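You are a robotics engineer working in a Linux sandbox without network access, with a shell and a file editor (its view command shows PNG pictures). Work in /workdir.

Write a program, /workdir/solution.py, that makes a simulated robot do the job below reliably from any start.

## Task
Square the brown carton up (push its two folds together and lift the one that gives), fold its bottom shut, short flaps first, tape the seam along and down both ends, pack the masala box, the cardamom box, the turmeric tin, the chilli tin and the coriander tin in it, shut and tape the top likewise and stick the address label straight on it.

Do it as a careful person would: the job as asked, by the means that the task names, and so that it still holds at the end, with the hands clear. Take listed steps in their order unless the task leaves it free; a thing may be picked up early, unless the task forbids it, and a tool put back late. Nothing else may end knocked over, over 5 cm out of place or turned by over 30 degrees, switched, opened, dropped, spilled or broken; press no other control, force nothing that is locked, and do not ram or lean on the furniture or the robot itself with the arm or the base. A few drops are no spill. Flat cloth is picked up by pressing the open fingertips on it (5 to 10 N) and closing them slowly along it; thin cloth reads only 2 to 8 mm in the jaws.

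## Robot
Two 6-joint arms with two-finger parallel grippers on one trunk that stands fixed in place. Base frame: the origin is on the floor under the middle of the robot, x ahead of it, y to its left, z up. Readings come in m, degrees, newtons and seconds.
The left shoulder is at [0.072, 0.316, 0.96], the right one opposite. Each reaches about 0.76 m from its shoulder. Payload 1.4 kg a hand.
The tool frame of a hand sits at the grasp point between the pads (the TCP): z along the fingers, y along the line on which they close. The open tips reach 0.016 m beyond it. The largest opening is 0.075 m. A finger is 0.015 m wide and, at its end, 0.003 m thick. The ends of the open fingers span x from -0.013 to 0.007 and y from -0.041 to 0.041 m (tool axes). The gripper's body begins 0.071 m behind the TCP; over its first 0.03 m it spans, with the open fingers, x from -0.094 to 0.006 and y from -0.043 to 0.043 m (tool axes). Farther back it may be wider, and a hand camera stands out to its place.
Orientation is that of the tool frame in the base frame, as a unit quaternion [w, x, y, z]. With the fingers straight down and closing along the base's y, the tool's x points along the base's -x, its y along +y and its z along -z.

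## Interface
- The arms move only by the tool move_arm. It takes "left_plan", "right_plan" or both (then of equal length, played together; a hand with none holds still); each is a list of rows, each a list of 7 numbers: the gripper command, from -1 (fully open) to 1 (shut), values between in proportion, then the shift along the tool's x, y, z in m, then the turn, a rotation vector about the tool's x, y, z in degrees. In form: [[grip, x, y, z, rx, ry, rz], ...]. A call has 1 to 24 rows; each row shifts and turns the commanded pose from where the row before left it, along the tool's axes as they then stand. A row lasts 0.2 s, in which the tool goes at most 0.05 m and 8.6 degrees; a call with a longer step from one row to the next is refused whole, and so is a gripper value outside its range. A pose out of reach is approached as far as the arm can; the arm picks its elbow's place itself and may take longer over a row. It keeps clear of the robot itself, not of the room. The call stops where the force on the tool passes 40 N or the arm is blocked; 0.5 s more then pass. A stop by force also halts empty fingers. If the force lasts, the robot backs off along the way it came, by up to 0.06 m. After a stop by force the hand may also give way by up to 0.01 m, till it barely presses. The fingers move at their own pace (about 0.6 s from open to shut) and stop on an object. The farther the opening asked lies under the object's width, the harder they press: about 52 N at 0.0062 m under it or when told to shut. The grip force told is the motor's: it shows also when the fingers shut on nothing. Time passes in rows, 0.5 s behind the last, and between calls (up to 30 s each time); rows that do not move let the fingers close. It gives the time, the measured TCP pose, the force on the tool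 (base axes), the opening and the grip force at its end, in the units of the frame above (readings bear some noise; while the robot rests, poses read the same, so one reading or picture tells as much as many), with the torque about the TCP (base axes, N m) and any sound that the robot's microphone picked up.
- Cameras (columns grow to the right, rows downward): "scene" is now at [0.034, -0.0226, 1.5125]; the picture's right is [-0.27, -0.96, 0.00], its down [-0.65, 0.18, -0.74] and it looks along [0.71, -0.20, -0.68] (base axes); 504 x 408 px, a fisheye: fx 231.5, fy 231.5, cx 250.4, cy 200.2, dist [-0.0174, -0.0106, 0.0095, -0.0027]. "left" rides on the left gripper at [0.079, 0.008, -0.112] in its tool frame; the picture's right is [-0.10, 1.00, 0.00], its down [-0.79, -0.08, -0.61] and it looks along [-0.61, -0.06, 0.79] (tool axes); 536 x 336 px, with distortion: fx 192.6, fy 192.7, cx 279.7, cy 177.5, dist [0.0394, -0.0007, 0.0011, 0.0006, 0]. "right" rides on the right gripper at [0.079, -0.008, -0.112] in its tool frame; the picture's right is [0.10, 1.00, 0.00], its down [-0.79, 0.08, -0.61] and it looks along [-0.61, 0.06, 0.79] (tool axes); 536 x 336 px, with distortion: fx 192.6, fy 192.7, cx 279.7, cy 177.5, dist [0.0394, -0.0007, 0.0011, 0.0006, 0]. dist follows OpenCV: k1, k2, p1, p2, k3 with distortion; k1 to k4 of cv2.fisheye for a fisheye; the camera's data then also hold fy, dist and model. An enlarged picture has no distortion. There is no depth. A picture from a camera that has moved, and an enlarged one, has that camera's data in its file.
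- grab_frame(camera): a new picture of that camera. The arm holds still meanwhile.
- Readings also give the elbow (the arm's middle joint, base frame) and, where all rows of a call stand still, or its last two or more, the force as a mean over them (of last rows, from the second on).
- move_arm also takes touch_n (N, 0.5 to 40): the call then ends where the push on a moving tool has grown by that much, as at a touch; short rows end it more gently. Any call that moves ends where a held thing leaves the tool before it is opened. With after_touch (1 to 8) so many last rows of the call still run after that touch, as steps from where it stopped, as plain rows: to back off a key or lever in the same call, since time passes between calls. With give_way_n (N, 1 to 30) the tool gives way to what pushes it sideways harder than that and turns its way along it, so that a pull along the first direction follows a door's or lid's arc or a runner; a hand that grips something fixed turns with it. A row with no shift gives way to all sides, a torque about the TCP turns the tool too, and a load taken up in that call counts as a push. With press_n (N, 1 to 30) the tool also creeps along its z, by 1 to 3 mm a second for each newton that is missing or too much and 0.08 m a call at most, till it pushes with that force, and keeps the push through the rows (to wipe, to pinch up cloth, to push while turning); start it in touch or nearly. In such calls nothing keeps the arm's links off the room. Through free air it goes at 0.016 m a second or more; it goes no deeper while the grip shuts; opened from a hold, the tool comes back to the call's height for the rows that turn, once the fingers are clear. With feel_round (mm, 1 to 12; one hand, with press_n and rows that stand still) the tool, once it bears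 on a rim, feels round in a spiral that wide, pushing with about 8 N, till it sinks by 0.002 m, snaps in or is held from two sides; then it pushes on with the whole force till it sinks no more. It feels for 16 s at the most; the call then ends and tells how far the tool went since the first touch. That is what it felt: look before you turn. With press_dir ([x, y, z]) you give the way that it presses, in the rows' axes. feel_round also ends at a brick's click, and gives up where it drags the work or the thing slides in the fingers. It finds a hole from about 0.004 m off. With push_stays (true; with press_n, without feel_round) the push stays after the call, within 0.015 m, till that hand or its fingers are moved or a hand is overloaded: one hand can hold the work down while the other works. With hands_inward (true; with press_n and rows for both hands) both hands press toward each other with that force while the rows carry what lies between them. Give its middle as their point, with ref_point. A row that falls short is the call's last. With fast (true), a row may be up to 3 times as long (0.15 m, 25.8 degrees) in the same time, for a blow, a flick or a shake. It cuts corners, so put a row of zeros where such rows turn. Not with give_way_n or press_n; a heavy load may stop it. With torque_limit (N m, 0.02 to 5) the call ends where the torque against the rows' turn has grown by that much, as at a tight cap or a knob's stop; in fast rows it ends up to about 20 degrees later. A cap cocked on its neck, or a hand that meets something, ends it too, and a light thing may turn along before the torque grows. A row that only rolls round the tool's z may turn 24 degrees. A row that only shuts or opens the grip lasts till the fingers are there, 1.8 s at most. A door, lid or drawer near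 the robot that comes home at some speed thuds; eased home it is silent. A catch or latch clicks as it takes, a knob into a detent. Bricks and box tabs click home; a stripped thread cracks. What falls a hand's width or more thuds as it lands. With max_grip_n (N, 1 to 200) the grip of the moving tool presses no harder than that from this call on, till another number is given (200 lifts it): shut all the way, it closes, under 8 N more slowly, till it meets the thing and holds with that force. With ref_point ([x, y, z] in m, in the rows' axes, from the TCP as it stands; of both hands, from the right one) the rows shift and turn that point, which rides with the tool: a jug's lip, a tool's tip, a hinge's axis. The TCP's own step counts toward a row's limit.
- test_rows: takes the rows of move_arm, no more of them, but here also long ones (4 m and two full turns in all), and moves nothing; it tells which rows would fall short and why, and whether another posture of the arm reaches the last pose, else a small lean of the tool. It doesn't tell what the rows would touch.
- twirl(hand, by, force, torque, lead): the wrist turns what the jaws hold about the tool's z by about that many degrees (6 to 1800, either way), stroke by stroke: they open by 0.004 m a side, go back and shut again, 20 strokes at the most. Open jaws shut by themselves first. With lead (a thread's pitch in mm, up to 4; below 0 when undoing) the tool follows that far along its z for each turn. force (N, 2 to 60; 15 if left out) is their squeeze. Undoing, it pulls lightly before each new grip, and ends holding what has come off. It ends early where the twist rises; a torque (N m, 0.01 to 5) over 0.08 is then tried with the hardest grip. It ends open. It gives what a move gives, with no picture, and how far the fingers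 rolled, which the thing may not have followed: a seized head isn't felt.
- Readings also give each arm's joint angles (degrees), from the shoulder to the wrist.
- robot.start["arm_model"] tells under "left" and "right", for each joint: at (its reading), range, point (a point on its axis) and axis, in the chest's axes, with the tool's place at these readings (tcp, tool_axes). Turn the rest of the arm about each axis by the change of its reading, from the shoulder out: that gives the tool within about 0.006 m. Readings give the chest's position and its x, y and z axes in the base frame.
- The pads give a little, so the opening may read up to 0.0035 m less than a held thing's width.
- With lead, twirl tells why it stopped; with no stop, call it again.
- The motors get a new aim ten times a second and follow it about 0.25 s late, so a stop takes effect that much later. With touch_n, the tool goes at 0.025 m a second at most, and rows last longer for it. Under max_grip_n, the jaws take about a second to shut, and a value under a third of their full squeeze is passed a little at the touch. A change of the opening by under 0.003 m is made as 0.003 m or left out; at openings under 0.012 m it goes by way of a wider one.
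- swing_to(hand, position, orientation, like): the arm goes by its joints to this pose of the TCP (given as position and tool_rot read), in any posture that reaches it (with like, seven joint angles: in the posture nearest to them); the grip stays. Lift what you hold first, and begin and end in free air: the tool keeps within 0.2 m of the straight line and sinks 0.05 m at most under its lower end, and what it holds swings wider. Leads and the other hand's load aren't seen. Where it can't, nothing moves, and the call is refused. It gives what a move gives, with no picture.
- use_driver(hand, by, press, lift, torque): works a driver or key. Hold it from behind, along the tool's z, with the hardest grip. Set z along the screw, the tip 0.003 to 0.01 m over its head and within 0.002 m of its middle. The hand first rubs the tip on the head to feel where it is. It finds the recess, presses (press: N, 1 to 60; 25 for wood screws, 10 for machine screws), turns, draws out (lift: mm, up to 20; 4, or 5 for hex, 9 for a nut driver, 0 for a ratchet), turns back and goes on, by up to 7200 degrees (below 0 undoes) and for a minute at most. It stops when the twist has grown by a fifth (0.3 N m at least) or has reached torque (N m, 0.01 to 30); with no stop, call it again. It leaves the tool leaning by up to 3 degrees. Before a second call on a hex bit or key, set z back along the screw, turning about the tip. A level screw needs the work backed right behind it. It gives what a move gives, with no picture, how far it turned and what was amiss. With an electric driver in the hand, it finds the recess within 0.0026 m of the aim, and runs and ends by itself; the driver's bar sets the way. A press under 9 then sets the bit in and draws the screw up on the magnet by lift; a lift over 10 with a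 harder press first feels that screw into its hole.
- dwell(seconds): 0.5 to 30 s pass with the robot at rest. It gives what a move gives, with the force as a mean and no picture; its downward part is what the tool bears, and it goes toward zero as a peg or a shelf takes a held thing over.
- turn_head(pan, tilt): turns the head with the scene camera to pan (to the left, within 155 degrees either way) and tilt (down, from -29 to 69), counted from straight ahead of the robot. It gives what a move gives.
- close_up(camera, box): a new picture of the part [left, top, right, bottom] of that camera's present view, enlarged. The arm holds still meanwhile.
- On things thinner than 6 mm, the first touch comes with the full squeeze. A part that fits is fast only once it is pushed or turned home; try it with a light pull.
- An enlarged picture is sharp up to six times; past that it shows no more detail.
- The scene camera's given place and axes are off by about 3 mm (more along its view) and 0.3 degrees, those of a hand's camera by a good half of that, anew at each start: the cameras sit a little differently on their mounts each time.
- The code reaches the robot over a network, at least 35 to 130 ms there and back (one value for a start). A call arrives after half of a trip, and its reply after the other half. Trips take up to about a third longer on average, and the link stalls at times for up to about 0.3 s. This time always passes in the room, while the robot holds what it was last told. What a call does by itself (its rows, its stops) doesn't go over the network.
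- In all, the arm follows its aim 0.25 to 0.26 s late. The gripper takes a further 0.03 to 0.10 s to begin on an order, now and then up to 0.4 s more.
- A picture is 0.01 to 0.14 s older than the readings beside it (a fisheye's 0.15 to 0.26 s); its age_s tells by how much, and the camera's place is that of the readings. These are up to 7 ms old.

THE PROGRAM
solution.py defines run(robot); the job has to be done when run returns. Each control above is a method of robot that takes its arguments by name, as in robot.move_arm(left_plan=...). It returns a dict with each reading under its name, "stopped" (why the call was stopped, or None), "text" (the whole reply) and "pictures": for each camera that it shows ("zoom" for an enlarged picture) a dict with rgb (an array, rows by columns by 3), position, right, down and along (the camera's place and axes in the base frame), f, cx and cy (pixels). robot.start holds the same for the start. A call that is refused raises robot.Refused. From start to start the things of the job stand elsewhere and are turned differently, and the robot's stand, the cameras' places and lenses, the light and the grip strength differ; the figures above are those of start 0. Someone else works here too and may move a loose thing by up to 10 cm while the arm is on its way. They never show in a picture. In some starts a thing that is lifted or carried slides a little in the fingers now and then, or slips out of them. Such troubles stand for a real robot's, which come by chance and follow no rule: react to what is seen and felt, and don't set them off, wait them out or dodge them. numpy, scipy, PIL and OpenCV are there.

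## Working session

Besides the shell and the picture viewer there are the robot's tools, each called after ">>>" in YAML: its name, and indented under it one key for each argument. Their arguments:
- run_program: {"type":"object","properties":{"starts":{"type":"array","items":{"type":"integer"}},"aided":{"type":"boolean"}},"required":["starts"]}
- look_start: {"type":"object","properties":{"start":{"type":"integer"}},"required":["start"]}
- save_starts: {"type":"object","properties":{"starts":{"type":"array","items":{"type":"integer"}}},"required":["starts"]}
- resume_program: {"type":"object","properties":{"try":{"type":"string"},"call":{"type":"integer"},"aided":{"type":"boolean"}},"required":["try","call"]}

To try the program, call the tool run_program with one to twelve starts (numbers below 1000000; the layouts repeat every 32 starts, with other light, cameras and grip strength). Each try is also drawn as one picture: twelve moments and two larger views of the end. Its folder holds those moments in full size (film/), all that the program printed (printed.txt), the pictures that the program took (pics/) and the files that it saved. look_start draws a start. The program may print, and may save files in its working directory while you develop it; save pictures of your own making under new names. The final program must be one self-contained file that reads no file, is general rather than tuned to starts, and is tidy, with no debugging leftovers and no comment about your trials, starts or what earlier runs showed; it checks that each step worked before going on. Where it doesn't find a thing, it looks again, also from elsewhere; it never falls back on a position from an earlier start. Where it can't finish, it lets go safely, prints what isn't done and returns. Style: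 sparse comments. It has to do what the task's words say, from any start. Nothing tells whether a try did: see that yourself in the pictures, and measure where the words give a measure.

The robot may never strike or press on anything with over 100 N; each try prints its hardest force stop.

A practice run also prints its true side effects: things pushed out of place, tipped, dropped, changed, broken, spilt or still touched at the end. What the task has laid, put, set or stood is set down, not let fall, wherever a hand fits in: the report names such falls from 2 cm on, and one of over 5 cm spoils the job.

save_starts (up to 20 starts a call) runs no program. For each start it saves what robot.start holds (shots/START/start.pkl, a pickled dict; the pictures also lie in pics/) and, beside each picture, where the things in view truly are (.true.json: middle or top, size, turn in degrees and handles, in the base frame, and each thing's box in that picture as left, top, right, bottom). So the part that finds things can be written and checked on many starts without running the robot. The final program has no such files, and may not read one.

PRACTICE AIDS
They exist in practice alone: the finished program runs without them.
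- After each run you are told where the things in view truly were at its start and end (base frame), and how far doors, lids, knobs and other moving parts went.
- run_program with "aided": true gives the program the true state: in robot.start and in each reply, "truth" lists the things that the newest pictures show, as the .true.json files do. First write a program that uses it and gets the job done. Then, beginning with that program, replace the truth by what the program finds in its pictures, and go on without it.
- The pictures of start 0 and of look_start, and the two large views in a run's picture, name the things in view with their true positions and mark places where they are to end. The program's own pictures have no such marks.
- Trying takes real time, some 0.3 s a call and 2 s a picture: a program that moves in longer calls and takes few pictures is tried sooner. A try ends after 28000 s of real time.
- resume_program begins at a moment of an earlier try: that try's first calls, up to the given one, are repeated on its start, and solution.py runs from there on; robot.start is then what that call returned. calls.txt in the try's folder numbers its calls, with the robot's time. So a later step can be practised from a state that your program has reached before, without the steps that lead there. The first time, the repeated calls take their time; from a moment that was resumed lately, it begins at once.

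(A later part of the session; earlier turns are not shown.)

>>> run_program:
  starts: [167,168,169,171,172,174,175,176,177,198,202,222]
  aided: true

```text
start 167: the program ran to its end; ended at 1450 s after 696 calls; force stops 0; side effects: coriander tin was dropped, not set down; coriander tin was let fall 12 cm into its place; picture: runs/151_start167/film.png
truly, at the start (base frame, m): brown carton middle [0.415, 0.075, 0.742], turned -90.0 degrees; masala box middle [0.546, 0.409, 0.758], turned -145.0 degrees; brown carton inside top [0.37, 0.075, 0.818], turned -90.0 degrees; cardamom box middle [0.598, 0.136, 0.758], turned -42.0 degrees; turmeric tin middle [0.441, 0.463, 0.76], turned 123.0 degrees; chilli tin middle [0.305, 0.339, 0.76], turned 51.0 degrees; coriander tin middle [0.448, 0.237, 0.76], turned -94.0 degrees; address label middle [0.405, -0.43, 0.815], turned -90.0 degrees; brown carton back bottom flap middle [0.326, -0.075, 0.751], turned to 0.0 degrees (shut 90.0, open 0.0); brown carton front bottom flap middle [0.326, 0.075, 0.742], turned to 0.0 degrees (shut 90.0, open 0.0); brown carton left bottom flap middle [0.33, 0.11, 0.748], turned to 0.0 degrees (shut 90.0, open 0.0); brown carton back wall middle [0.415, -0.075, 0.751], turned to 178.0 degrees (shut 90.0, open 0.0); brown carton left wall middle [0.415, 0.11, 0.748], turned to 2.0 degrees (shut 90.0, open 0.0); brown carton back top flap middle [0.504, -0.075, 0.751], turned to 0.0 degrees (shut 90.0, open 0.0); brown carton left top flap middle [0.5, 0.11, 0.748], turned to 0.0 degrees (shut 90.0, open 0.0); brown carton front top flap middle [0.504, 0.075, 0.742], turned to 0.0 degrees (shut 90.0, open 0.0)
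truly, at the end (base frame, m): brown carton middle [0.399, 0.074, 0.792], turned 34.0 degrees; coriander tin middle [0.412, 0.044, 0.77], turned -150.0 degrees; address label middle [0.459, -0.01, 0.845], turned -57.0 degrees
truly, parts that move: brown carton back bottom flap turns from 90 (shut) to 0 (open) degrees: 0 at the start, -31.3 to 90.5 on the way, 90 at the end; brown carton front bottom flap turns from 90 (shut) to 0 (open) degrees: 0 at the start, -3.3 to 90.5 on the way, 90 at the end; brown carton left bottom flap turns from 90 (shut) to 0 (open) degrees: 0 at the start, -0.6 to 172 on the way, 89.7 at the end; brown carton back wall turns from 90 (shut) to 0 (open) degrees: 178 at the start, 45 to 178 on the way, 92.5 at the end; brown carton left wall turns from 90 (shut) to 0 (open) degrees: 2 at the start, 2 to 135 on the way, 87.5 at the end; brown carton back top flap turns from 90 (shut) to 0 (open) degrees: 0 at the start, -83.3 to 90.3 on the way, 90.3 at the end; brown carton left top flap turns from 90 (shut) to 0 (open) degrees: 0 at the start, -74.2 to 114.5 on the way, 90 at the end; brown carton front top flap turns from 90 (shut) to 0 (open) degrees: 0 at the start, -74.6 to 90.3 on the way, 90.3 at the end

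start 168: the program ran to its end; ended at 1543 s after 737 calls; force stops 0; side effects: none; picture: runs/151_start168/film.png
truly, at the start (base frame, m): brown carton middle [0.387, 0.043, 0.742], turned -80.0 degrees; masala box middle [0.401, 0.398, 0.758], turned -156.0 degrees; brown carton inside top [0.343, 0.035, 0.818], turned -80.0 degrees; cardamom box middle [0.583, 0.302, 0.758], turned 114.0 degrees; turmeric tin middle [0.489, 0.235, 0.76], turned -144.0 degrees; chilli tin middle [0.385, 0.303, 0.76], turned -52.0 degrees; coriander tin middle [0.598, 0.011, 0.76], turned -5.0 degrees; address label middle [0.361, -0.486, 0.815], turned -98.0 degrees; label feeder middle [0.386, -0.49, 0.777], turned -98.0 degrees; red tape gun middle [0.439, -0.331, 0.769], turned 2.0 degrees; brown carton right bottom flap middle [0.335, -0.154, 0.744], turned to -0.0 degrees (shut 90.0, open 0.0); brown carton back bottom flap middle [0.325, -0.12, 0.751], turned to 0.0 degrees (shut 90.0, open 0.0); brown carton right wall middle [0.419, -0.139, 0.744], turned to 2.0 degrees (shut 90.0, open 0.0); brown carton back wall middle [0.413, -0.105, 0.751], turned to 178.0 degrees (shut 90.0, open 0.0); brown carton back top flap middle [0.5, -0.089, 0.751], turned to 0.0 degrees (shut 90.0, open 0.0)
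truly, at the end (base frame, m): brown carton middle [0.401, 0.057, 0.792], turned 32.0 degrees; coriander tin middle [0.428, -0.02, 0.766], turned 37.0 degrees; address label middle [0.455, -0.031, 0.845], turned -59.0 degrees; label feeder middle [0.386, -0.49, 0.777], turned -98.0 degrees
truly, parts that move: brown carton right bottom flap turns from 90 (shut) to 0 (open) degrees: -0 at the start, -0.4 to 172 on the way, 89.9 at the end; brown carton back bottom flap turns from 90 (shut) to 0 (open) degrees: 0 at the start, -30 to 90.5 on the way, 90 at the end; brown carton right wall turns from 90 (shut) to 0 (open) degrees: 2 at the start, 2 to 99.4 on the way, 87.5 at the end; brown carton back wall turns from 90 (shut) to 0 (open) degrees: 178 at the start, 45 to 178 on the way, 92.5 at the end; brown carton back top flap turns from 90 (shut) to 0 (open) degrees: 0 at the start, -83.6 to 90.3 on the way, 90.3 at the end; brown carton left bottom flap turns from 90 (shut) to 0 (open) degrees: 0 at the start, -0.1 to 172 on the way, 89.7 at the end; brown carton front bottom flap turns from 90 (shut) to 0 (open) degrees: 0 at the start, -3.6 to 90.4 on the way, 90 at the end; brown carton left wall turns from 90 (shut) to 0 (open) degrees: 2 at the start, 2 to 135 on the way, 87.5 at the end

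start 169: the program ran to its end; ended at 1663 s after 723 calls; force stops 0; side effects: none; picture: runs/151_start169/film.png
truly, at the start (base frame, m): brown carton middle [0.349, 0.067, 0.742], turned -60.0 degrees; masala box middle [0.557, 0.134, 0.758], turned -92.0 degrees; brown carton inside top [0.31, 0.045, 0.818], turned -60.0 degrees; cardamom box middle [0.511, 0.26, 0.758], turned 78.0 degrees; turmeric tin middle [0.226, 0.338, 0.76], turned 32.0 degrees; chilli tin middle [0.391, 0.3, 0.76], turned 45.0 degrees; coriander tin middle [0.252, 0.466, 0.76], turned -110.0 degrees; address label middle [0.325, -0.476, 0.815], turned -81.0 degrees; brown carton front bottom flap middle [0.272, 0.023, 0.742], turned to 0.0 degrees (shut 90.0, open 0.0); brown carton left bottom flap middle [0.258, 0.056, 0.748], turned to 0.0 degrees (shut 90.0, open 0.0); brown carton back bottom flap middle [0.345, -0.107, 0.751], turned to 0.0 degrees (shut 90.0, open 0.0); brown carton left wall middle [0.332, 0.098, 0.748], turned to 2.0 degrees (shut 90.0, open 0.0); brown carton back wall middle [0.423, -0.063, 0.751], turned to 178.0 degrees (shut 90.0, open 0.0); brown carton left top flap middle [0.405, 0.14, 0.748], turned to 0.0 degrees (shut 90.0, open 0.0); brown carton front top flap middle [0.426, 0.111, 0.742], turned to 0.0 degrees (shut 90.0, open 0.0); brown carton back top flap middle [0.5, -0.019, 0.751], turned to 0.0 degrees (shut 90.0, open 0.0)
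truly, at the end (base frame, m): brown carton middle [0.454, 0.192, 0.792], turned -33.0 degrees; cardamom box middle [0.478, 0.129, 0.765], turned -34.0 degrees; coriander tin middle [0.398, 0.134, 0.766], turned 157.0 degrees; address label middle [0.325, -0.476, 0.815], turned -81.0 degrees; label feeder middle [0.351, -0.472, 0.777], turned -81.0 degrees
truly, parts that move: brown carton front bottom flap turns from 90 (shut) to 0 (open) degrees: 0 at the start, -3.9 to 90.4 on the way, 90.2 at the end; brown carton left bottom flap turns from 90 (shut) to 0 (open) degrees: 0 at the start, 0 to 172 on the way, 89.9 at the end; brown carton back bottom flap turns from 90 (shut) to 0 (open) degrees: 0 at the start, -31.6 to 90.5 on the way, 90.2 at the end; brown carton left wall turns from 90 (shut) to 0 (open) degrees: 2 at the start, 2 to 103 on the way, 87.5 at the end; brown carton back wall turns from 90 (shut) to 0 (open) degrees: 178 at the start, 45 to 178 on the way, 92.5 at the end; brown carton left top flap turns from 90 (shut) to 0 (open) degrees: 0 at the start, -75.4 to 110.3 on the way, 88.7 at the end; brown carton front top flap turns from 90 (shut) to 0 (open) degrees: 0 at the start, -74.2 to 90.3 on the way, 52.7 at the end; brown carton back top flap turns from 90 (shut) to 0 (open) degrees: 0 at the start, -81.7 to 90.3 on the way, 45.4 at the end
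FAILED tape_seam2 the tape gun is not to be seen

start 171: the program ran to its end; ended at 1495 s after 710 calls; force stops 0; side effects: none; picture: runs/151_start171/film.png
truly, at the start (base frame, m): brown carton middle [0.432, 0.021, 0.742], turned -87.0 degrees; masala box middle [0.469, 0.297, 0.758], turned 10.0 degrees; brown carton inside top [0.387, 0.019, 0.818], turned -87.0 degrees; cardamom box middle [0.601, 0.085, 0.758], turned 123.0 degrees; turmeric tin middle [0.305, 0.284, 0.76], turned 89.0 degrees; chilli tin middle [0.316, 0.401, 0.76], turned -156.0 degrees; coriander tin middle [0.417, 0.202, 0.76], turned -26.0 degrees; address label middle [0.452, -0.529, 0.815], turned -67.0 degrees; brown carton back bottom flap middle [0.35, -0.133, 0.751], turned to 0.0 degrees (shut 90.0, open 0.0); brown carton front bottom flap middle [0.343, 0.017, 0.742], turned to 0.0 degrees (shut 90.0, open 0.0); brown carton left bottom flap middle [0.345, 0.052, 0.748], turned to 0.0 degrees (shut 90.0, open 0.0); brown carton back wall middle [0.439, -0.128, 0.751], turned to 178.0 degrees (shut 90.0, open 0.0); brown carton left wall middle [0.43, 0.056, 0.748], turned to 2.0 degrees (shut 90.0, open 0.0); brown carton left top flap middle [0.515, 0.061, 0.748], turned to 0.0 degrees (shut 90.0, open 0.0); brown carton back top flap middle [0.528, -0.124, 0.751], turned to 0.0 degrees (shut 90.0, open 0.0); brown carton front top flap middle [0.52, 0.026, 0.742], turned to 0.0 degrees (shut 90.0, open 0.0)
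truly, at the end (base frame, m): brown carton middle [0.392, 0.072, 0.792], turned 34.0 degrees; coriander tin middle [0.42, -0.001, 0.766], turned 23.0 degrees; address label middle [0.445, -0.012, 0.845], turned -58.0 degrees
truly, parts that move: brown carton back bottom flap turns from 90 (shut) to 0 (open) degrees: 0 at the start, -29.7 to 90.5 on the way, 90 at the end; brown carton front bottom flap turns from 90 (shut) to 0 (open) degrees: 0 at the start, -4.1 to 90.5 on the way, 90 at the end; brown carton left bottom flap turns from 90 (shut) to 0 (open) degrees: 0 at the start, -0.6 to 172 on the way, 89.7 at the end; brown carton back wall turns from 90 (shut) to 0 (open) degrees: 178 at the start, 45 to 178 on the way, 92.6 at the end; brown carton left wall turns from 90 (shut) to 0 (open) degrees: 2 at the start, 2 to 135 on the way, 87.4 at the end; brown carton left top flap turns from 90 (shut) to 0 (open) degrees: 0 at the start, -78.5 to 109.3 on the way, 90 at the end; brown carton back top flap turns from 90 (shut) to 0 (open) degrees: 0 at the start, -80.7 to 90.3 on the way, 90.3 at the end; brown carton front top flap turns from 90 (shut) to 0 (open) degrees: 0 at the start, -74.2 to 90.3 on the way, 90.3 at the end

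start 172: the program ran to its end; ended at 1417 s after 696 calls; force stops 0; side effects: none; picture: runs/151_start172/film.png
truly, at the start (base frame, m): masala box middle [0.468, 0.417, 0.758], turned -133.0 degrees; brown carton inside top [0.4, 0.087, 0.818], turned -81.0 degrees; cardamom box middle [0.628, 0.282, 0.758], turned -38.0 degrees; turmeric tin middle [0.497, 0.304, 0.76], turned -124.0 degrees; chilli tin middle [0.66, 0.133, 0.76], turned -6.0 degrees; coriander tin middle [0.347, 0.267, 0.76], turned 177.0 degrees; address label middle [0.538, -0.506, 0.815], turned -126.0 degrees; brown carton back bottom flap middle [0.379, -0.068, 0.751], turned to 0.0 degrees (shut 90.0, open 0.0); brown carton front bottom flap middle [0.356, 0.08, 0.742], turned to 0.0 degrees (shut 90.0, open 0.0); brown carton left bottom flap middle [0.355, 0.115, 0.748], turned to 0.0 degrees (shut 90.0, open 0.0); brown carton back wall middle [0.466, -0.055, 0.751], turned to 178.0 degrees (shut 90.0, open 0.0); brown carton left wall middle [0.439, 0.128, 0.748], turned to 2.0 degrees (shut 90.0, open 0.0); brown carton back top flap middle [0.554, -0.042, 0.751], turned to 0.0 degrees (shut 90.0, open 0.0); brown carton front top flap middle [0.532, 0.106, 0.742], turned to 0.0 degrees (shut 90.0, open 0.0); brown carton left top flap middle [0.523, 0.141, 0.748], turned to 0.0 degrees (shut 90.0, open 0.0); red tape gun middle [0.488, -0.331, 0.769], turned 2.0 degrees
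truly, at the end (base frame, m): brown carton middle [0.401, 0.072, 0.792], turned 25.0 degrees; coriander tin middle [0.416, -0.012, 0.766], turned -153.0 degrees; address label middle [0.447, -0.023, 0.845], turned -66.0 degrees
truly, parts that move: brown carton back bottom flap turns from 90 (shut) to 0 (open) degrees: 0 at the start, -30.4 to 90.5 on the way, 90 at the end; brown carton front bottom flap turns from 90 (shut) to 0 (open) degrees: 0 at the start, -4 to 90.5 on the way, 90 at the end; brown carton left bottom flap turns from 90 (shut) to 0 (open) degrees: 0 at the start, -0.2 to 172 on the way, 89.7 at the end; brown carton back wall turns from 90 (shut) to 0 (open) degrees: 178 at the start, 45 to 178 on the way, 92.6 at the end; brown carton left wall turns from 90 (shut) to 0 (open) degrees: 2 at the start, 2 to 135 on the way, 87.4 at the end; brown carton back top flap turns from 90 (shut) to 0 (open) degrees: 0 at the start, -82.2 to 90.3 on the way, 90.3 at the end; brown carton front top flap turns from 90 (shut) to 0 (open) degrees: 0 at the start, -74.5 to 90.3 on the way, 90.3 at the end; brown carton left top flap turns from 90 (shut) to 0 (open) degrees: 0 at the start, -78.7 to 114.2 on the way, 90 at the end

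start 174: the program ran to its end; ended at 1443 s after 704 calls; force stops 0; side effects: none; picture: runs/151_start174/film.png
truly, at the start (base frame, m): brown carton middle [0.515, 0.075, 0.742], turned -90.0 degrees; masala box middle [0.608, 0.466, 0.758], turned -94.0 degrees; brown carton inside top [0.47, 0.075, 0.818], turned -90.0 degrees; cardamom box middle [0.425, 0.246, 0.758], turned -176.0 degrees; turmeric tin middle [0.513, 0.424, 0.76], turned 39.0 degrees; chilli tin middle [0.425, 0.464, 0.76], turned 73.0 degrees; coriander tin middle [0.395, 0.382, 0.76], turned 3.0 degrees; address label middle [0.505, -0.43, 0.815], turned -90.0 degrees; label feeder middle [0.531, -0.43, 0.777], turned -90.0 degrees; red tape gun middle [0.538, -0.281, 0.769], turned 2.0 degrees; brown carton left bottom flap middle [0.43, 0.11, 0.748], turned to 0.0 degrees (shut 90.0, open 0.0); brown carton right bottom flap middle [0.43, -0.11, 0.744], turned to -0.0 degrees (shut 90.0, open 0.0); brown carton left wall middle [0.515, 0.11, 0.748], turned to 2.0 degrees (shut 90.0, open 0.0); brown carton front bottom flap middle [0.426, 0.075, 0.742], turned to 0.0 degrees (shut 90.0, open 0.0); brown carton back bottom flap middle [0.426, -0.075, 0.751], turned to 0.0 degrees (shut 90.0, open 0.0); brown carton left top flap middle [0.6, 0.11, 0.748], turned to 0.0 degrees (shut 90.0, open 0.0)
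truly, at the end (base frame, m): brown carton middle [0.397, 0.066, 0.792], turned 33.0 degrees; coriander tin middle [0.422, -0.009, 0.766], turned 18.0 degrees; address label middle [0.461, -0.014, 0.845], turned -57.0 degrees
truly, parts that move: brown carton left bottom flap turns from 90 (shut) to 0 (open) degrees: 0 at the start, 0 to 172 on the way, 89.7 at the end; brown carton right bottom flap turns from 90 (shut) to 0 (open) degrees: -0 at the start, -0 to 172 on the way, 89.9 at the end; brown carton left wall turns from 90 (shut) to 0 (open) degrees: 2 at the start, 2 to 135 on the way, 87.7 at the end; brown carton front bottom flap turns from 90 (shut) to 0 (open) degrees: 0 at the start, -6 to 90.5 on the way, 90 at the end; brown carton back bottom flap turns from 90 (shut) to 0 (open) degrees: 0 at the start, -20.6 to 90.5 on the way, 90 at the end; brown carton left top flap turns from 90 (shut) to 0 (open) degrees: 0 at the start, -75.3 to 115.1 on the way, 89.9 at the end; brown carton back wall turns from 90 (shut) to 0 (open) degrees: 178 at the start, 45 to 178 on the way, 92.3 at the end; brown carton front top flap turns from 90 (shut) to 0 (open) degrees: 0 at the start, -78.5 to 90.3 on the way, 90.2 at the end

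start 175: the program ran to its end; ended at 1411 s after 692 calls; force stops 0; side effects: none; picture: runs/151_start175/film.png
truly, at the start (base frame, m): brown carton middle [0.431, 0.067, 0.742], turned -58.0 degrees; masala box middle [0.636, 0.187, 0.758], turned -135.0 degrees; brown carton inside top [0.394, 0.043, 0.818], turned -58.0 degrees; cardamom box middle [0.438, 0.385, 0.758], turned -70.0 degrees; turmeric tin middle [0.299, 0.347, 0.76], turned -52.0 degrees; chilli tin middle [0.423, 0.284, 0.76], turned -41.0 degrees; coriander tin middle [0.345, 0.448, 0.76], turned 140.0 degrees; address label middle [0.458, -0.487, 0.815], turned -112.0 degrees; brown carton front bottom flap middle [0.356, 0.02, 0.742], turned to 0.0 degrees (shut 90.0, open 0.0); brown carton left bottom flap middle [0.341, 0.051, 0.748], turned to 0.0 degrees (shut 90.0, open 0.0); brown carton back bottom flap middle [0.436, -0.107, 0.751], turned to 0.0 degrees (shut 90.0, open 0.0); brown carton left wall middle [0.413, 0.096, 0.748], turned to 2.0 degrees (shut 90.0, open 0.0); brown carton back wall middle [0.511, -0.06, 0.751], turned to 178.0 degrees (shut 90.0, open 0.0); brown carton left top flap middle [0.485, 0.142, 0.748], turned to 0.0 degrees (shut 90.0, open 0.0); brown carton front top flap middle [0.507, 0.114, 0.742], turned to 0.0 degrees (shut 90.0, open 0.0); brown carton back top flap middle [0.586, -0.013, 0.751], turned to 0.0 degrees (shut 90.0, open 0.0)
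truly, at the end (base frame, m): brown carton middle [0.398, 0.062, 0.792], turned 33.0 degrees; coriander tin middle [0.418, -0.019, 0.767], turned 149.0 degrees; address label middle [0.459, -0.489, 0.815], turned -116.0 degrees; brown carton left top flap middle [0.379, -0.039, 0.839], turned to 89.9 degrees (shut 90.0, open 0.0); brown carton back top flap middle [0.466, -0.031, 0.843], turned to 90.2 degrees (shut 90.0, open 0.0); brown carton front top flap middle [0.418, 0.03, 0.843], turned to 90.2 degrees (shut 90.0, open 0.0); brown carton right top flap middle [0.505, 0.038, 0.839], turned to 89.9 degrees (shut 90.0, open 0.0); brown carton left wall middle [0.348, -0.061, 0.792], turned to 87.5 degrees (shut 90.0, open 0.0); brown carton back wall middle [0.486, -0.063, 0.792], turned to 92.5 degrees (shut 90.0, open 0.0); brown carton right wall middle [0.536, 0.06, 0.792], turned to 87.5 degrees (shut 90.0, open 0.0); red tape gun middle [0.453, -0.332, 0.769], turned 2.0 degrees; leaflet middle [0.781, -0.119, 0.873], turned -98.0 degrees
truly, parts that move: brown carton front bottom flap turns from 90 (shut) to 0 (open) degrees: 0 at the start, -4.2 to 90.5 on the way, 90 at the end; brown carton left bottom flap turns from 90 (shut) to 0 (open) degrees: 0 at the start, 0 to 172 on the way, 89.7 at the end; brown carton back bottom flap turns from 90 (shut) to 0 (open) degrees: 0 at the start, -30.8 to 90.5 on the way, 90 at the end; brown carton left wall turns from 90 (shut) to 0 (open) degrees: 2 at the start, 2 to 135 on the way, 87.5 at the end; brown carton back wall turns from 90 (shut) to 0 (open) degrees: 178 at the start, 45 to 178 on the way, 92.5 at the end; brown carton left top flap turns from 90 (shut) to 0 (open) degrees: 0 at the start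, -71.5 to 114 on the way, 89.9 at the end; brown carton front top flap turns from 90 (shut) to 0 (open) degrees: 0 at the start, -75.6 to 90.3 on the way, 90.2 at the end; brown carton back top flap turns from 90 (shut) to 0 (open) degrees: 0 at the start, -79.5 to 90.3 on the way, 90.2 at the end
FAILED stick_label the label is not in the hand

start 176: the program ran to its end; ended at 1509 s after 749 calls; force stops 0; side effects: none; picture: runs/151_start176/film.png
truly, at the start (base frame, m): brown carton middle [0.461, 0.041, 0.742], turned -86.0 degrees; masala box middle [0.44, 0.517, 0.758], turned -88.0 degrees; brown carton inside top [0.417, 0.038, 0.818], turned -86.0 degrees; cardamom box middle [0.684, 0.34, 0.758], turned -21.0 degrees; turmeric tin middle [0.406, 0.28, 0.76], turned 53.0 degrees; chilli tin middle [0.499, 0.299, 0.76], turned -104.0 degrees; coriander tin middle [0.645, 0.072, 0.76], turned 161.0 degrees; address label middle [0.595, -0.447, 0.815], turned -126.0 degrees; brown carton back bottom flap middle [0.384, -0.115, 0.751], turned to 0.0 degrees (shut 90.0, open 0.0); brown carton front bottom flap middle [0.373, 0.035, 0.742], turned to 0.0 degrees (shut 90.0, open 0.0); brown carton left bottom flap middle [0.374, 0.07, 0.748], turned to 0.0 degrees (shut 90.0, open 0.0); brown carton back wall middle [0.473, -0.108, 0.751], turned to 178.0 degrees (shut 90.0, open 0.0); brown carton left wall middle [0.459, 0.076, 0.748], turned to 2.0 degrees (shut 90.0, open 0.0); brown carton back top flap middle [0.561, -0.101, 0.751], turned to 0.0 degrees (shut 90.0, open 0.0); brown carton front top flap middle [0.55, 0.048, 0.742], turned to 0.0 degrees (shut 90.0, open 0.0); brown carton left top flap middle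 [0.543, 0.083, 0.748], turned to 0.0 degrees (shut 90.0, open 0.0)
truly, at the end (base frame, m): brown carton middle [0.4, 0.072, 0.792], turned 33.0 degrees; coriander tin middle [0.423, 0.001, 0.766], turned -142.0 degrees; address label middle [0.459, -0.01, 0.845], turned -57.0 degrees
truly, parts that move: brown carton back bottom flap turns from 90 (shut) to 0 (open) degrees: 0 at the start, -25.7 to 90.5 on the way, 90 at the end; brown carton front bottom flap turns from 90 (shut) to 0 (open) degrees: 0 at the start, -6.6 to 90.4 on the way, 90 at the end; brown carton left bottom flap turns from 90 (shut) to 0 (open) degrees: 0 at the start, 0 to 172 on the way, 89.7 at the end; brown carton back wall turns from 90 (shut) to 0 (open) degrees: 178 at the start, 45 to 178 on the way, 92.5 at the end; brown carton left wall turns from 90 (shut) to 0 (open) degrees: 2 at the start, 2 to 135 on the way, 87.5 at the end; brown carton back top flap turns from 90 (shut) to 0 (open) degrees: 0 at the start, -86.1 to 90.3 on the way, 90.3 at the end; brown carton front top flap turns from 90 (shut) to 0 (open) degrees: 0 at the start, -75.7 to 90.3 on the way, 90.3 at the end; brown carton left top flap turns from 90 (shut) to 0 (open) degrees: 0 at the start, -72 to 110.4 on the way, 90 at the end

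start 177: the program ran to its end; ended at 1518 s after 747 calls; force stops 0; side effects: none; picture: runs/151_start177/film.png
truly, at the start (base frame, m): brown carton middle [0.465, 0.025, 0.742], turned -90.0 degrees; masala box middle [0.57, 0.201, 0.758], turned -77.0 degrees; brown carton inside top [0.42, 0.025, 0.818], turned -90.0 degrees; cardamom box middle [0.698, 0.267, 0.758], turned -117.0 degrees; turmeric tin middle [0.371, 0.303, 0.76], turned 104.0 degrees; chilli tin middle [0.678, 0.163, 0.76], turned -179.0 degrees; coriander tin middle [0.449, 0.427, 0.76], turned 6.0 degrees; address label middle [0.455, -0.48, 0.815], turned -90.0 degrees; brown carton back bottom flap middle [0.376, -0.125, 0.751], turned to 0.0 degrees (shut 90.0, open 0.0); brown carton front bottom flap middle [0.376, 0.025, 0.742], turned to 0.0 degrees (shut 90.0, open 0.0); brown carton left bottom flap middle [0.38, 0.06, 0.748], turned to 0.0 degrees (shut 90.0, open 0.0); brown carton back wall middle [0.465, -0.125, 0.751], turned to 178.0 degrees (shut 90.0, open 0.0); brown carton left wall middle [0.465, 0.06, 0.748], turned to 2.0 degrees (shut 90.0, open 0.0); brown carton back top flap middle [0.554, -0.125, 0.751], turned to 0.0 degrees (shut 90.0, open 0.0); brown carton front top flap middle [0.554, 0.025, 0.742], turned to 0.0 degrees (shut 90.0, open 0.0); brown carton left top flap middle [0.55, 0.06, 0.748], turned to 0.0 degrees (shut 90.0, open 0.0)
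truly, at the end (base frame, m): brown carton middle [0.413, 0.066, 0.792], turned 26.0 degrees; coriander tin middle [0.428, -0.013, 0.766], turned 10.0 degrees; address label middle [0.459, -0.025, 0.845], turned -65.0 degrees
truly, parts that move: brown carton back bottom flap turns from 90 (shut) to 0 (open) degrees: 0 at the start, -20.8 to 90.5 on the way, 90 at the end; brown carton front bottom flap turns from 90 (shut) to 0 (open) degrees: 0 at the start, -3.9 to 90.6 on the way, 90 at the end; brown carton left bottom flap turns from 90 (shut) to 0 (open) degrees: 0 at the start, 0 to 172 on the way, 89.7 at the end; brown carton back wall turns from 90 (shut) to 0 (open) degrees: 178 at the start, 45 to 178 on the way, 92.6 at the end; brown carton left wall turns from 90 (shut) to 0 (open) degrees: 2 at the start, 2 to 135 on the way, 87.4 at the end; brown carton back top flap turns from 90 (shut) to 0 (open) degrees: 0 at the start, -79 to 90.3 on the way, 90.2 at the end; brown carton front top flap turns from 90 (shut) to 0 (open) degrees: 0 at the start, -74.2 to 90.3 on the way, 90.2 at the end; brown carton left top flap turns from 90 (shut) to 0 (open) degrees: 0 at the start, -73.4 to 112 on the way, 89.9 at the end

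start 198: the program ran to its end; ended at 1429 s after 709 calls; force stops 0; side effects: none; picture: runs/151_start198/film.png
truly, at the start (base frame, m): brown carton middle [0.405, -0.033, 0.742], turned -95.0 degrees; masala box middle [0.421, 0.157, 0.758], turned -46.0 degrees; brown carton inside top [0.36, -0.029, 0.818], turned -95.0 degrees; cardamom box middle [0.546, 0.301, 0.758], turned 69.0 degrees; turmeric tin middle [0.3, 0.215, 0.76], turned 57.0 degrees; chilli tin middle [0.431, 0.343, 0.76], turned -167.0 degrees; coriander tin middle [0.564, 0.181, 0.76], turned -154.0 degrees; brown carton back bottom flap middle [0.302, -0.174, 0.751], turned to 0.0 degrees (shut 90.0, open 0.0); brown carton front bottom flap middle [0.316, -0.025, 0.742], turned to 0.0 degrees (shut 90.0, open 0.0); brown carton left bottom flap middle [0.324, 0.01, 0.748], turned to 0.0 degrees (shut 90.0, open 0.0); brown carton back wall middle [0.391, -0.182, 0.751], turned to 178.0 degrees (shut 90.0, open 0.0); brown carton left wall middle [0.408, 0.002, 0.748], turned to 2.0 degrees (shut 90.0, open 0.0); brown carton back top flap middle [0.479, -0.191, 0.751], turned to 0.0 degrees (shut 90.0, open 0.0); brown carton front top flap middle [0.493, -0.042, 0.742], turned to 0.0 degrees (shut 90.0, open 0.0); brown carton left top flap middle [0.493, -0.006, 0.748], turned to 0.0 degrees (shut 90.0, open 0.0); red tape gun middle [0.389, -0.381, 0.769], turned 2.0 degrees
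truly, at the end (base frame, m): brown carton middle [0.41, 0.058, 0.792], turned 33.0 degrees; coriander tin middle [0.437, -0.02, 0.766], turned -23.0 degrees; address label middle [0.472, -0.028, 0.845], turned -58.0 degrees
truly, parts that move: brown carton back bottom flap turns from 90 (shut) to 0 (open) degrees: 0 at the start, -31.2 to 90.5 on the way, 90 at the end; brown carton front bottom flap turns from 90 (shut) to 0 (open) degrees: 0 at the start, -3 to 90.5 on the way, 90 at the end; brown carton left bottom flap turns from 90 (shut) to 0 (open) degrees: 0 at the start, 0 to 172 on the way, 89.7 at the end; brown carton back wall turns from 90 (shut) to 0 (open) degrees: 178 at the start, 45 to 178 on the way, 92.6 at the end; brown carton left wall turns from 90 (shut) to 0 (open) degrees: 2 at the start, 2 to 135 on the way, 87.4 at the end; brown carton back top flap turns from 90 (shut) to 0 (open) degrees: 0 at the start, -83.8 to 90.3 on the way, 90.3 at the end; brown carton front top flap turns from 90 (shut) to 0 (open) degrees: 0 at the start, -75.4 to 90.3 on the way, 90.3 at the end; brown carton left top flap turns from 90 (shut) to 0 (open) degrees: 0 at the start, -75.3 to 113.9 on the way, 90 at the end

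start 202: the program ran to its end; ended at 1384 s after 640 calls; force stops 1, the hardest at 56 N; side effects: none; picture: runs/151_start202/film.png
truly, at the start (base frame, m): brown carton middle [0.299, 0.005, 0.742], turned -86.0 degrees; masala box middle [0.45, 0.351, 0.758], turned 169.0 degrees; brown carton inside top [0.254, 0.002, 0.818], turned -86.0 degrees; cardamom box middle [0.447, 0.221, 0.758], turned -93.0 degrees; turmeric tin middle [0.349, 0.209, 0.76], turned 146.0 degrees; chilli tin middle [0.287, 0.407, 0.76], turned -92.0 degrees; coriander tin middle [0.589, 0.303, 0.76], turned 146.0 degrees; brown carton left wall middle [0.297, 0.04, 0.748], turned to 2.0 degrees (shut 90.0, open 0.0); brown carton left bottom flap middle [0.212, 0.034, 0.748], turned to 0.0 degrees (shut 90.0, open 0.0); brown carton front bottom flap middle [0.21, -0.001, 0.742], turned to 0.0 degrees (shut 90.0, open 0.0); brown carton back wall middle [0.309, -0.144, 0.751], turned to 178.0 degrees (shut 90.0, open 0.0); brown carton left top flap middle [0.381, 0.046, 0.748], turned to 0.0 degrees (shut 90.0, open 0.0); brown carton front top flap middle [0.388, 0.011, 0.742], turned to 0.0 degrees (shut 90.0, open 0.0); brown carton back bottom flap middle [0.221, -0.15, 0.751], turned to 0.0 degrees (shut 90.0, open 0.0); brown carton back top flap middle [0.398, -0.138, 0.751], turned to 0.0 degrees (shut 90.0, open 0.0); red tape gun middle [0.388, -0.331, 0.769], turned 2.0 degrees
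truly, at the end (base frame, m): brown carton middle [0.51, 0.122, 0.792], turned -35.0 degrees; masala box middle [0.493, 0.004, 0.765], turned 148.0 degrees; cardamom box middle [0.531, 0.062, 0.765], turned -32.0 degrees; coriander tin middle [0.442, 0.068, 0.767], turned 111.0 degrees; address label middle [0.345, -0.5, 0.815], turned -75.0 degrees; label feeder middle [0.37, -0.494, 0.777], turned -75.0 degrees
truly, parts that move: brown carton left wall turns from 90 (shut) to 0 (open) degrees: 2 at the start, 2 to 135 on the way, 87.6 at the end; brown carton left bottom flap turns from 90 (shut) to 0 (open) degrees: 0 at the start, 0 to 172 on the way, 89.8 at the end; brown carton front bottom flap turns from 90 (shut) to 0 (open) degrees: 0 at the start, -3.9 to 90.4 on the way, 90.1 at the end; brown carton back wall turns from 90 (shut) to 0 (open) degrees: 178 at the start, 45 to 178 on the way, 92.4 at the end; brown carton left top flap turns from 90 (shut) to 0 (open) degrees: 0 at the start, -69.3 to 107 on the way, 88.7 at the end; brown carton front top flap turns from 90 (shut) to 0 (open) degrees: 0 at the start, -73.7 to 90.3 on the way, 51.5 at the end; brown carton back bottom flap turns from 90 (shut) to 0 (open) degrees: 0 at the start, -26.9 to 90.4 on the way, 90.1 at the end; brown carton back top flap turns from 90 (shut) to 0 (open) degrees: 0 at the start, -83.2 to 8 on the way, 0.7 at the end
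FAILED shut_top a long flap has not gone home

start 222: the program ran to its end; ended at 1569 s after 766 calls; force stops 0; side effects: none; picture: runs/151_start222/film.png
truly, at the start (base frame, m): brown carton middle [0.389, 0.026, 0.742], turned -97.0 degrees; masala box middle [0.334, 0.298, 0.758], turned 66.0 degrees; brown carton inside top [0.345, 0.032, 0.818], turned -97.0 degrees; cardamom box middle [0.471, 0.217, 0.758], turned -150.0 degrees; turmeric tin middle [0.208, 0.276, 0.76], turned 87.0 degrees; chilli tin middle [0.461, 0.321, 0.76], turned -12.0 degrees; coriander tin middle [0.597, 0.047, 0.76], turned 166.0 degrees; address label middle [0.24, -0.48, 0.815], turned -97.0 degrees; label feeder middle [0.265, -0.483, 0.777], turned -97.0 degrees; red tape gun middle [0.388, -0.331, 0.769], turned 2.0 degrees; brown carton left bottom flap middle [0.309, 0.072, 0.748], turned to 0.0 degrees (shut 90.0, open 0.0); brown carton left wall middle [0.393, 0.061, 0.748], turned to 2.0 degrees (shut 90.0, open 0.0); brown carton front bottom flap middle [0.301, 0.037, 0.742], turned to 0.0 degrees (shut 90.0, open 0.0); brown carton left top flap middle [0.478, 0.05, 0.748], turned to 0.0 degrees (shut 90.0, open 0.0); brown carton front top flap middle [0.477, 0.015, 0.742], turned to 0.0 degrees (shut 90.0, open 0.0); brown carton right bottom flap middle [0.281, -0.147, 0.744], turned to -0.0 degrees (shut 90.0, open 0.0)
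truly, at the end (base frame, m): brown carton middle [0.414, 0.072, 0.792], turned 23.0 degrees; coriander tin middle [0.43, -0.007, 0.766], turned -147.0 degrees; address label middle [0.453, -0.024, 0.845], turned -69.0 degrees; label feeder middle [0.265, -0.483, 0.777], turned -97.0 degrees
truly, parts that move: brown carton left bottom flap turns from 90 (shut) to 0 (open) degrees: 0 at the start, 0 to 172 on the way, 89.7 at the end; brown carton left wall turns from 90 (shut) to 0 (open) degrees: 2 at the start, 2 to 135 on the way, 87.4 at the end; brown carton front bottom flap turns from 90 (shut) to 0 (open) degrees: 0 at the start, -4.2 to 90.5 on the way, 90 at the end; brown carton left top flap turns from 90 (shut) to 0 (open) degrees: 0 at the start, -73.4 to 112.3 on the way, 89.9 at the end; brown carton front top flap turns from 90 (shut) to 0 (open) degrees: 0 at the start, -75.4 to 90.3 on the way, 90.2 at the end; brown carton right bottom flap turns from 90 (shut) to 0 (open) degrees: -0 at the start, -0.1 to 172 on the way, 89.9 at the end; brown carton right wall turns from 90 (shut) to 0 (open) degrees: 2 at the start, 2 to 101.9 on the way, 87.4 at the end; brown carton right top flap turns from 90 (shut) to 0 (open) degrees: -0 at the start, -77.1 to 113.8 on the way, 89.9 at the end
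```

```bash
cd /workdir; ./sm2 151 2>&1 | head -100
```

```text
## 151_start167 =spread_flaps@368; UPSET pack_one 7 (left hand): the held thing left the tool; AGAIN the masala box is not in the carton; UPSET pack_one 2 (left hand): the held thing left the tool; =stick_label@696
## 151_start168 =pack@513; AGAIN moved; =stick_label@737
## 151_start169 =shut_bottom@265; [t=660.6] heard: thud; UPSET lay_tape 7 (right hand): the held thing left the tool; AGAIN the seam is not taped; AGAIN the tape gun is not in its place; AGAIN the tape gun is not in its place; UPSET move_gun the tape gun does not lie as it seemed; AGAIN the tape gun is not in its place; AGAIN the tape gun is not in its place; [t=1000.5] heard: thud; UPSET lay_tape 8 (right hand): the held thing left the tool; =turn_over@482; UPSET shear_back a flap was missed; UPSET shear_back a flap was missed; =shut_top@694; [t=1610.8] heard: thud; UPSET move_gun 18 (right hand): the held thing left the tool; FAILED tape_seam2 the tape gun is not to be seen; 
## 151_start171 =park_gun@134; [t=324.1] right hand out of reach, : row 3 (row 3: joint 4 at its end (1 is at the shoulder); short by 0.006 m and 0.0 degre; UPSET raise_tube right hand out of reach,; =stick_label@710
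## 151_start172 =shut_bottom@240; [t=658.2] right hand out of reach, : row 1 (row 1: the arm can't take that pose from this posture; short by 0.0 m and 3.0 de; UPSET lay_tape right hand out of reach,; =stick_label@696
## 151_start174 =stick_label@704
## 151_start175 =spread_flaps@386; [t=998.3] heard: thud; UPSET pack_one 7 (left hand): the held thing left the tool; AGAIN the coriander tin is not in the carton; =take_label@675; UPSET lay_label () the label is not in the hand; UPSET lay_label () the label is not in the hand; UPSET lay_label () the label is not in the hand; UPSET lay_label () the label is not in the hand; FAILED stick_label the label is not in the hand; 
## 151_start176 =spread_flaps@397; UPSET pack_one the cardamom box has been moved; AGAIN the cardamom box is not in the carton; =stick_label@749
## 151_start177 =spread_flaps@408; UPSET pack_one the chilli tin has been moved; AGAIN the chilli tin is not in the carton; =stick_label@747
## 151_start198 =stick_label@709
## 151_start202 =pack@515; [t=1169.4] STOP 3 (right hand): force at 56 N; UPSET fold_long_over () 3 (right hand): force at 56 N; UPSET fold_long_over () a long flap has not gone home; UPSET fold_long_over () a long flap has not gone home; UPSET fold_long_over () a long flap has not gone home; FAILED shut_top a long flap has not gone home; 
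## 151_start222 =shut_bottom@279; [t=749.9] right hand out of reach, : row 1 (row 1: the arm can't take that pose from this posture; short by 0.0 m and 3.0 de; UPSET lay_tape right hand out of reach,; =spread_flaps@428; UPSET pack_one 1 (left hand): the held thing left the tool; AGAIN the turmeric tin is not in the carton; =stick_label@766
```

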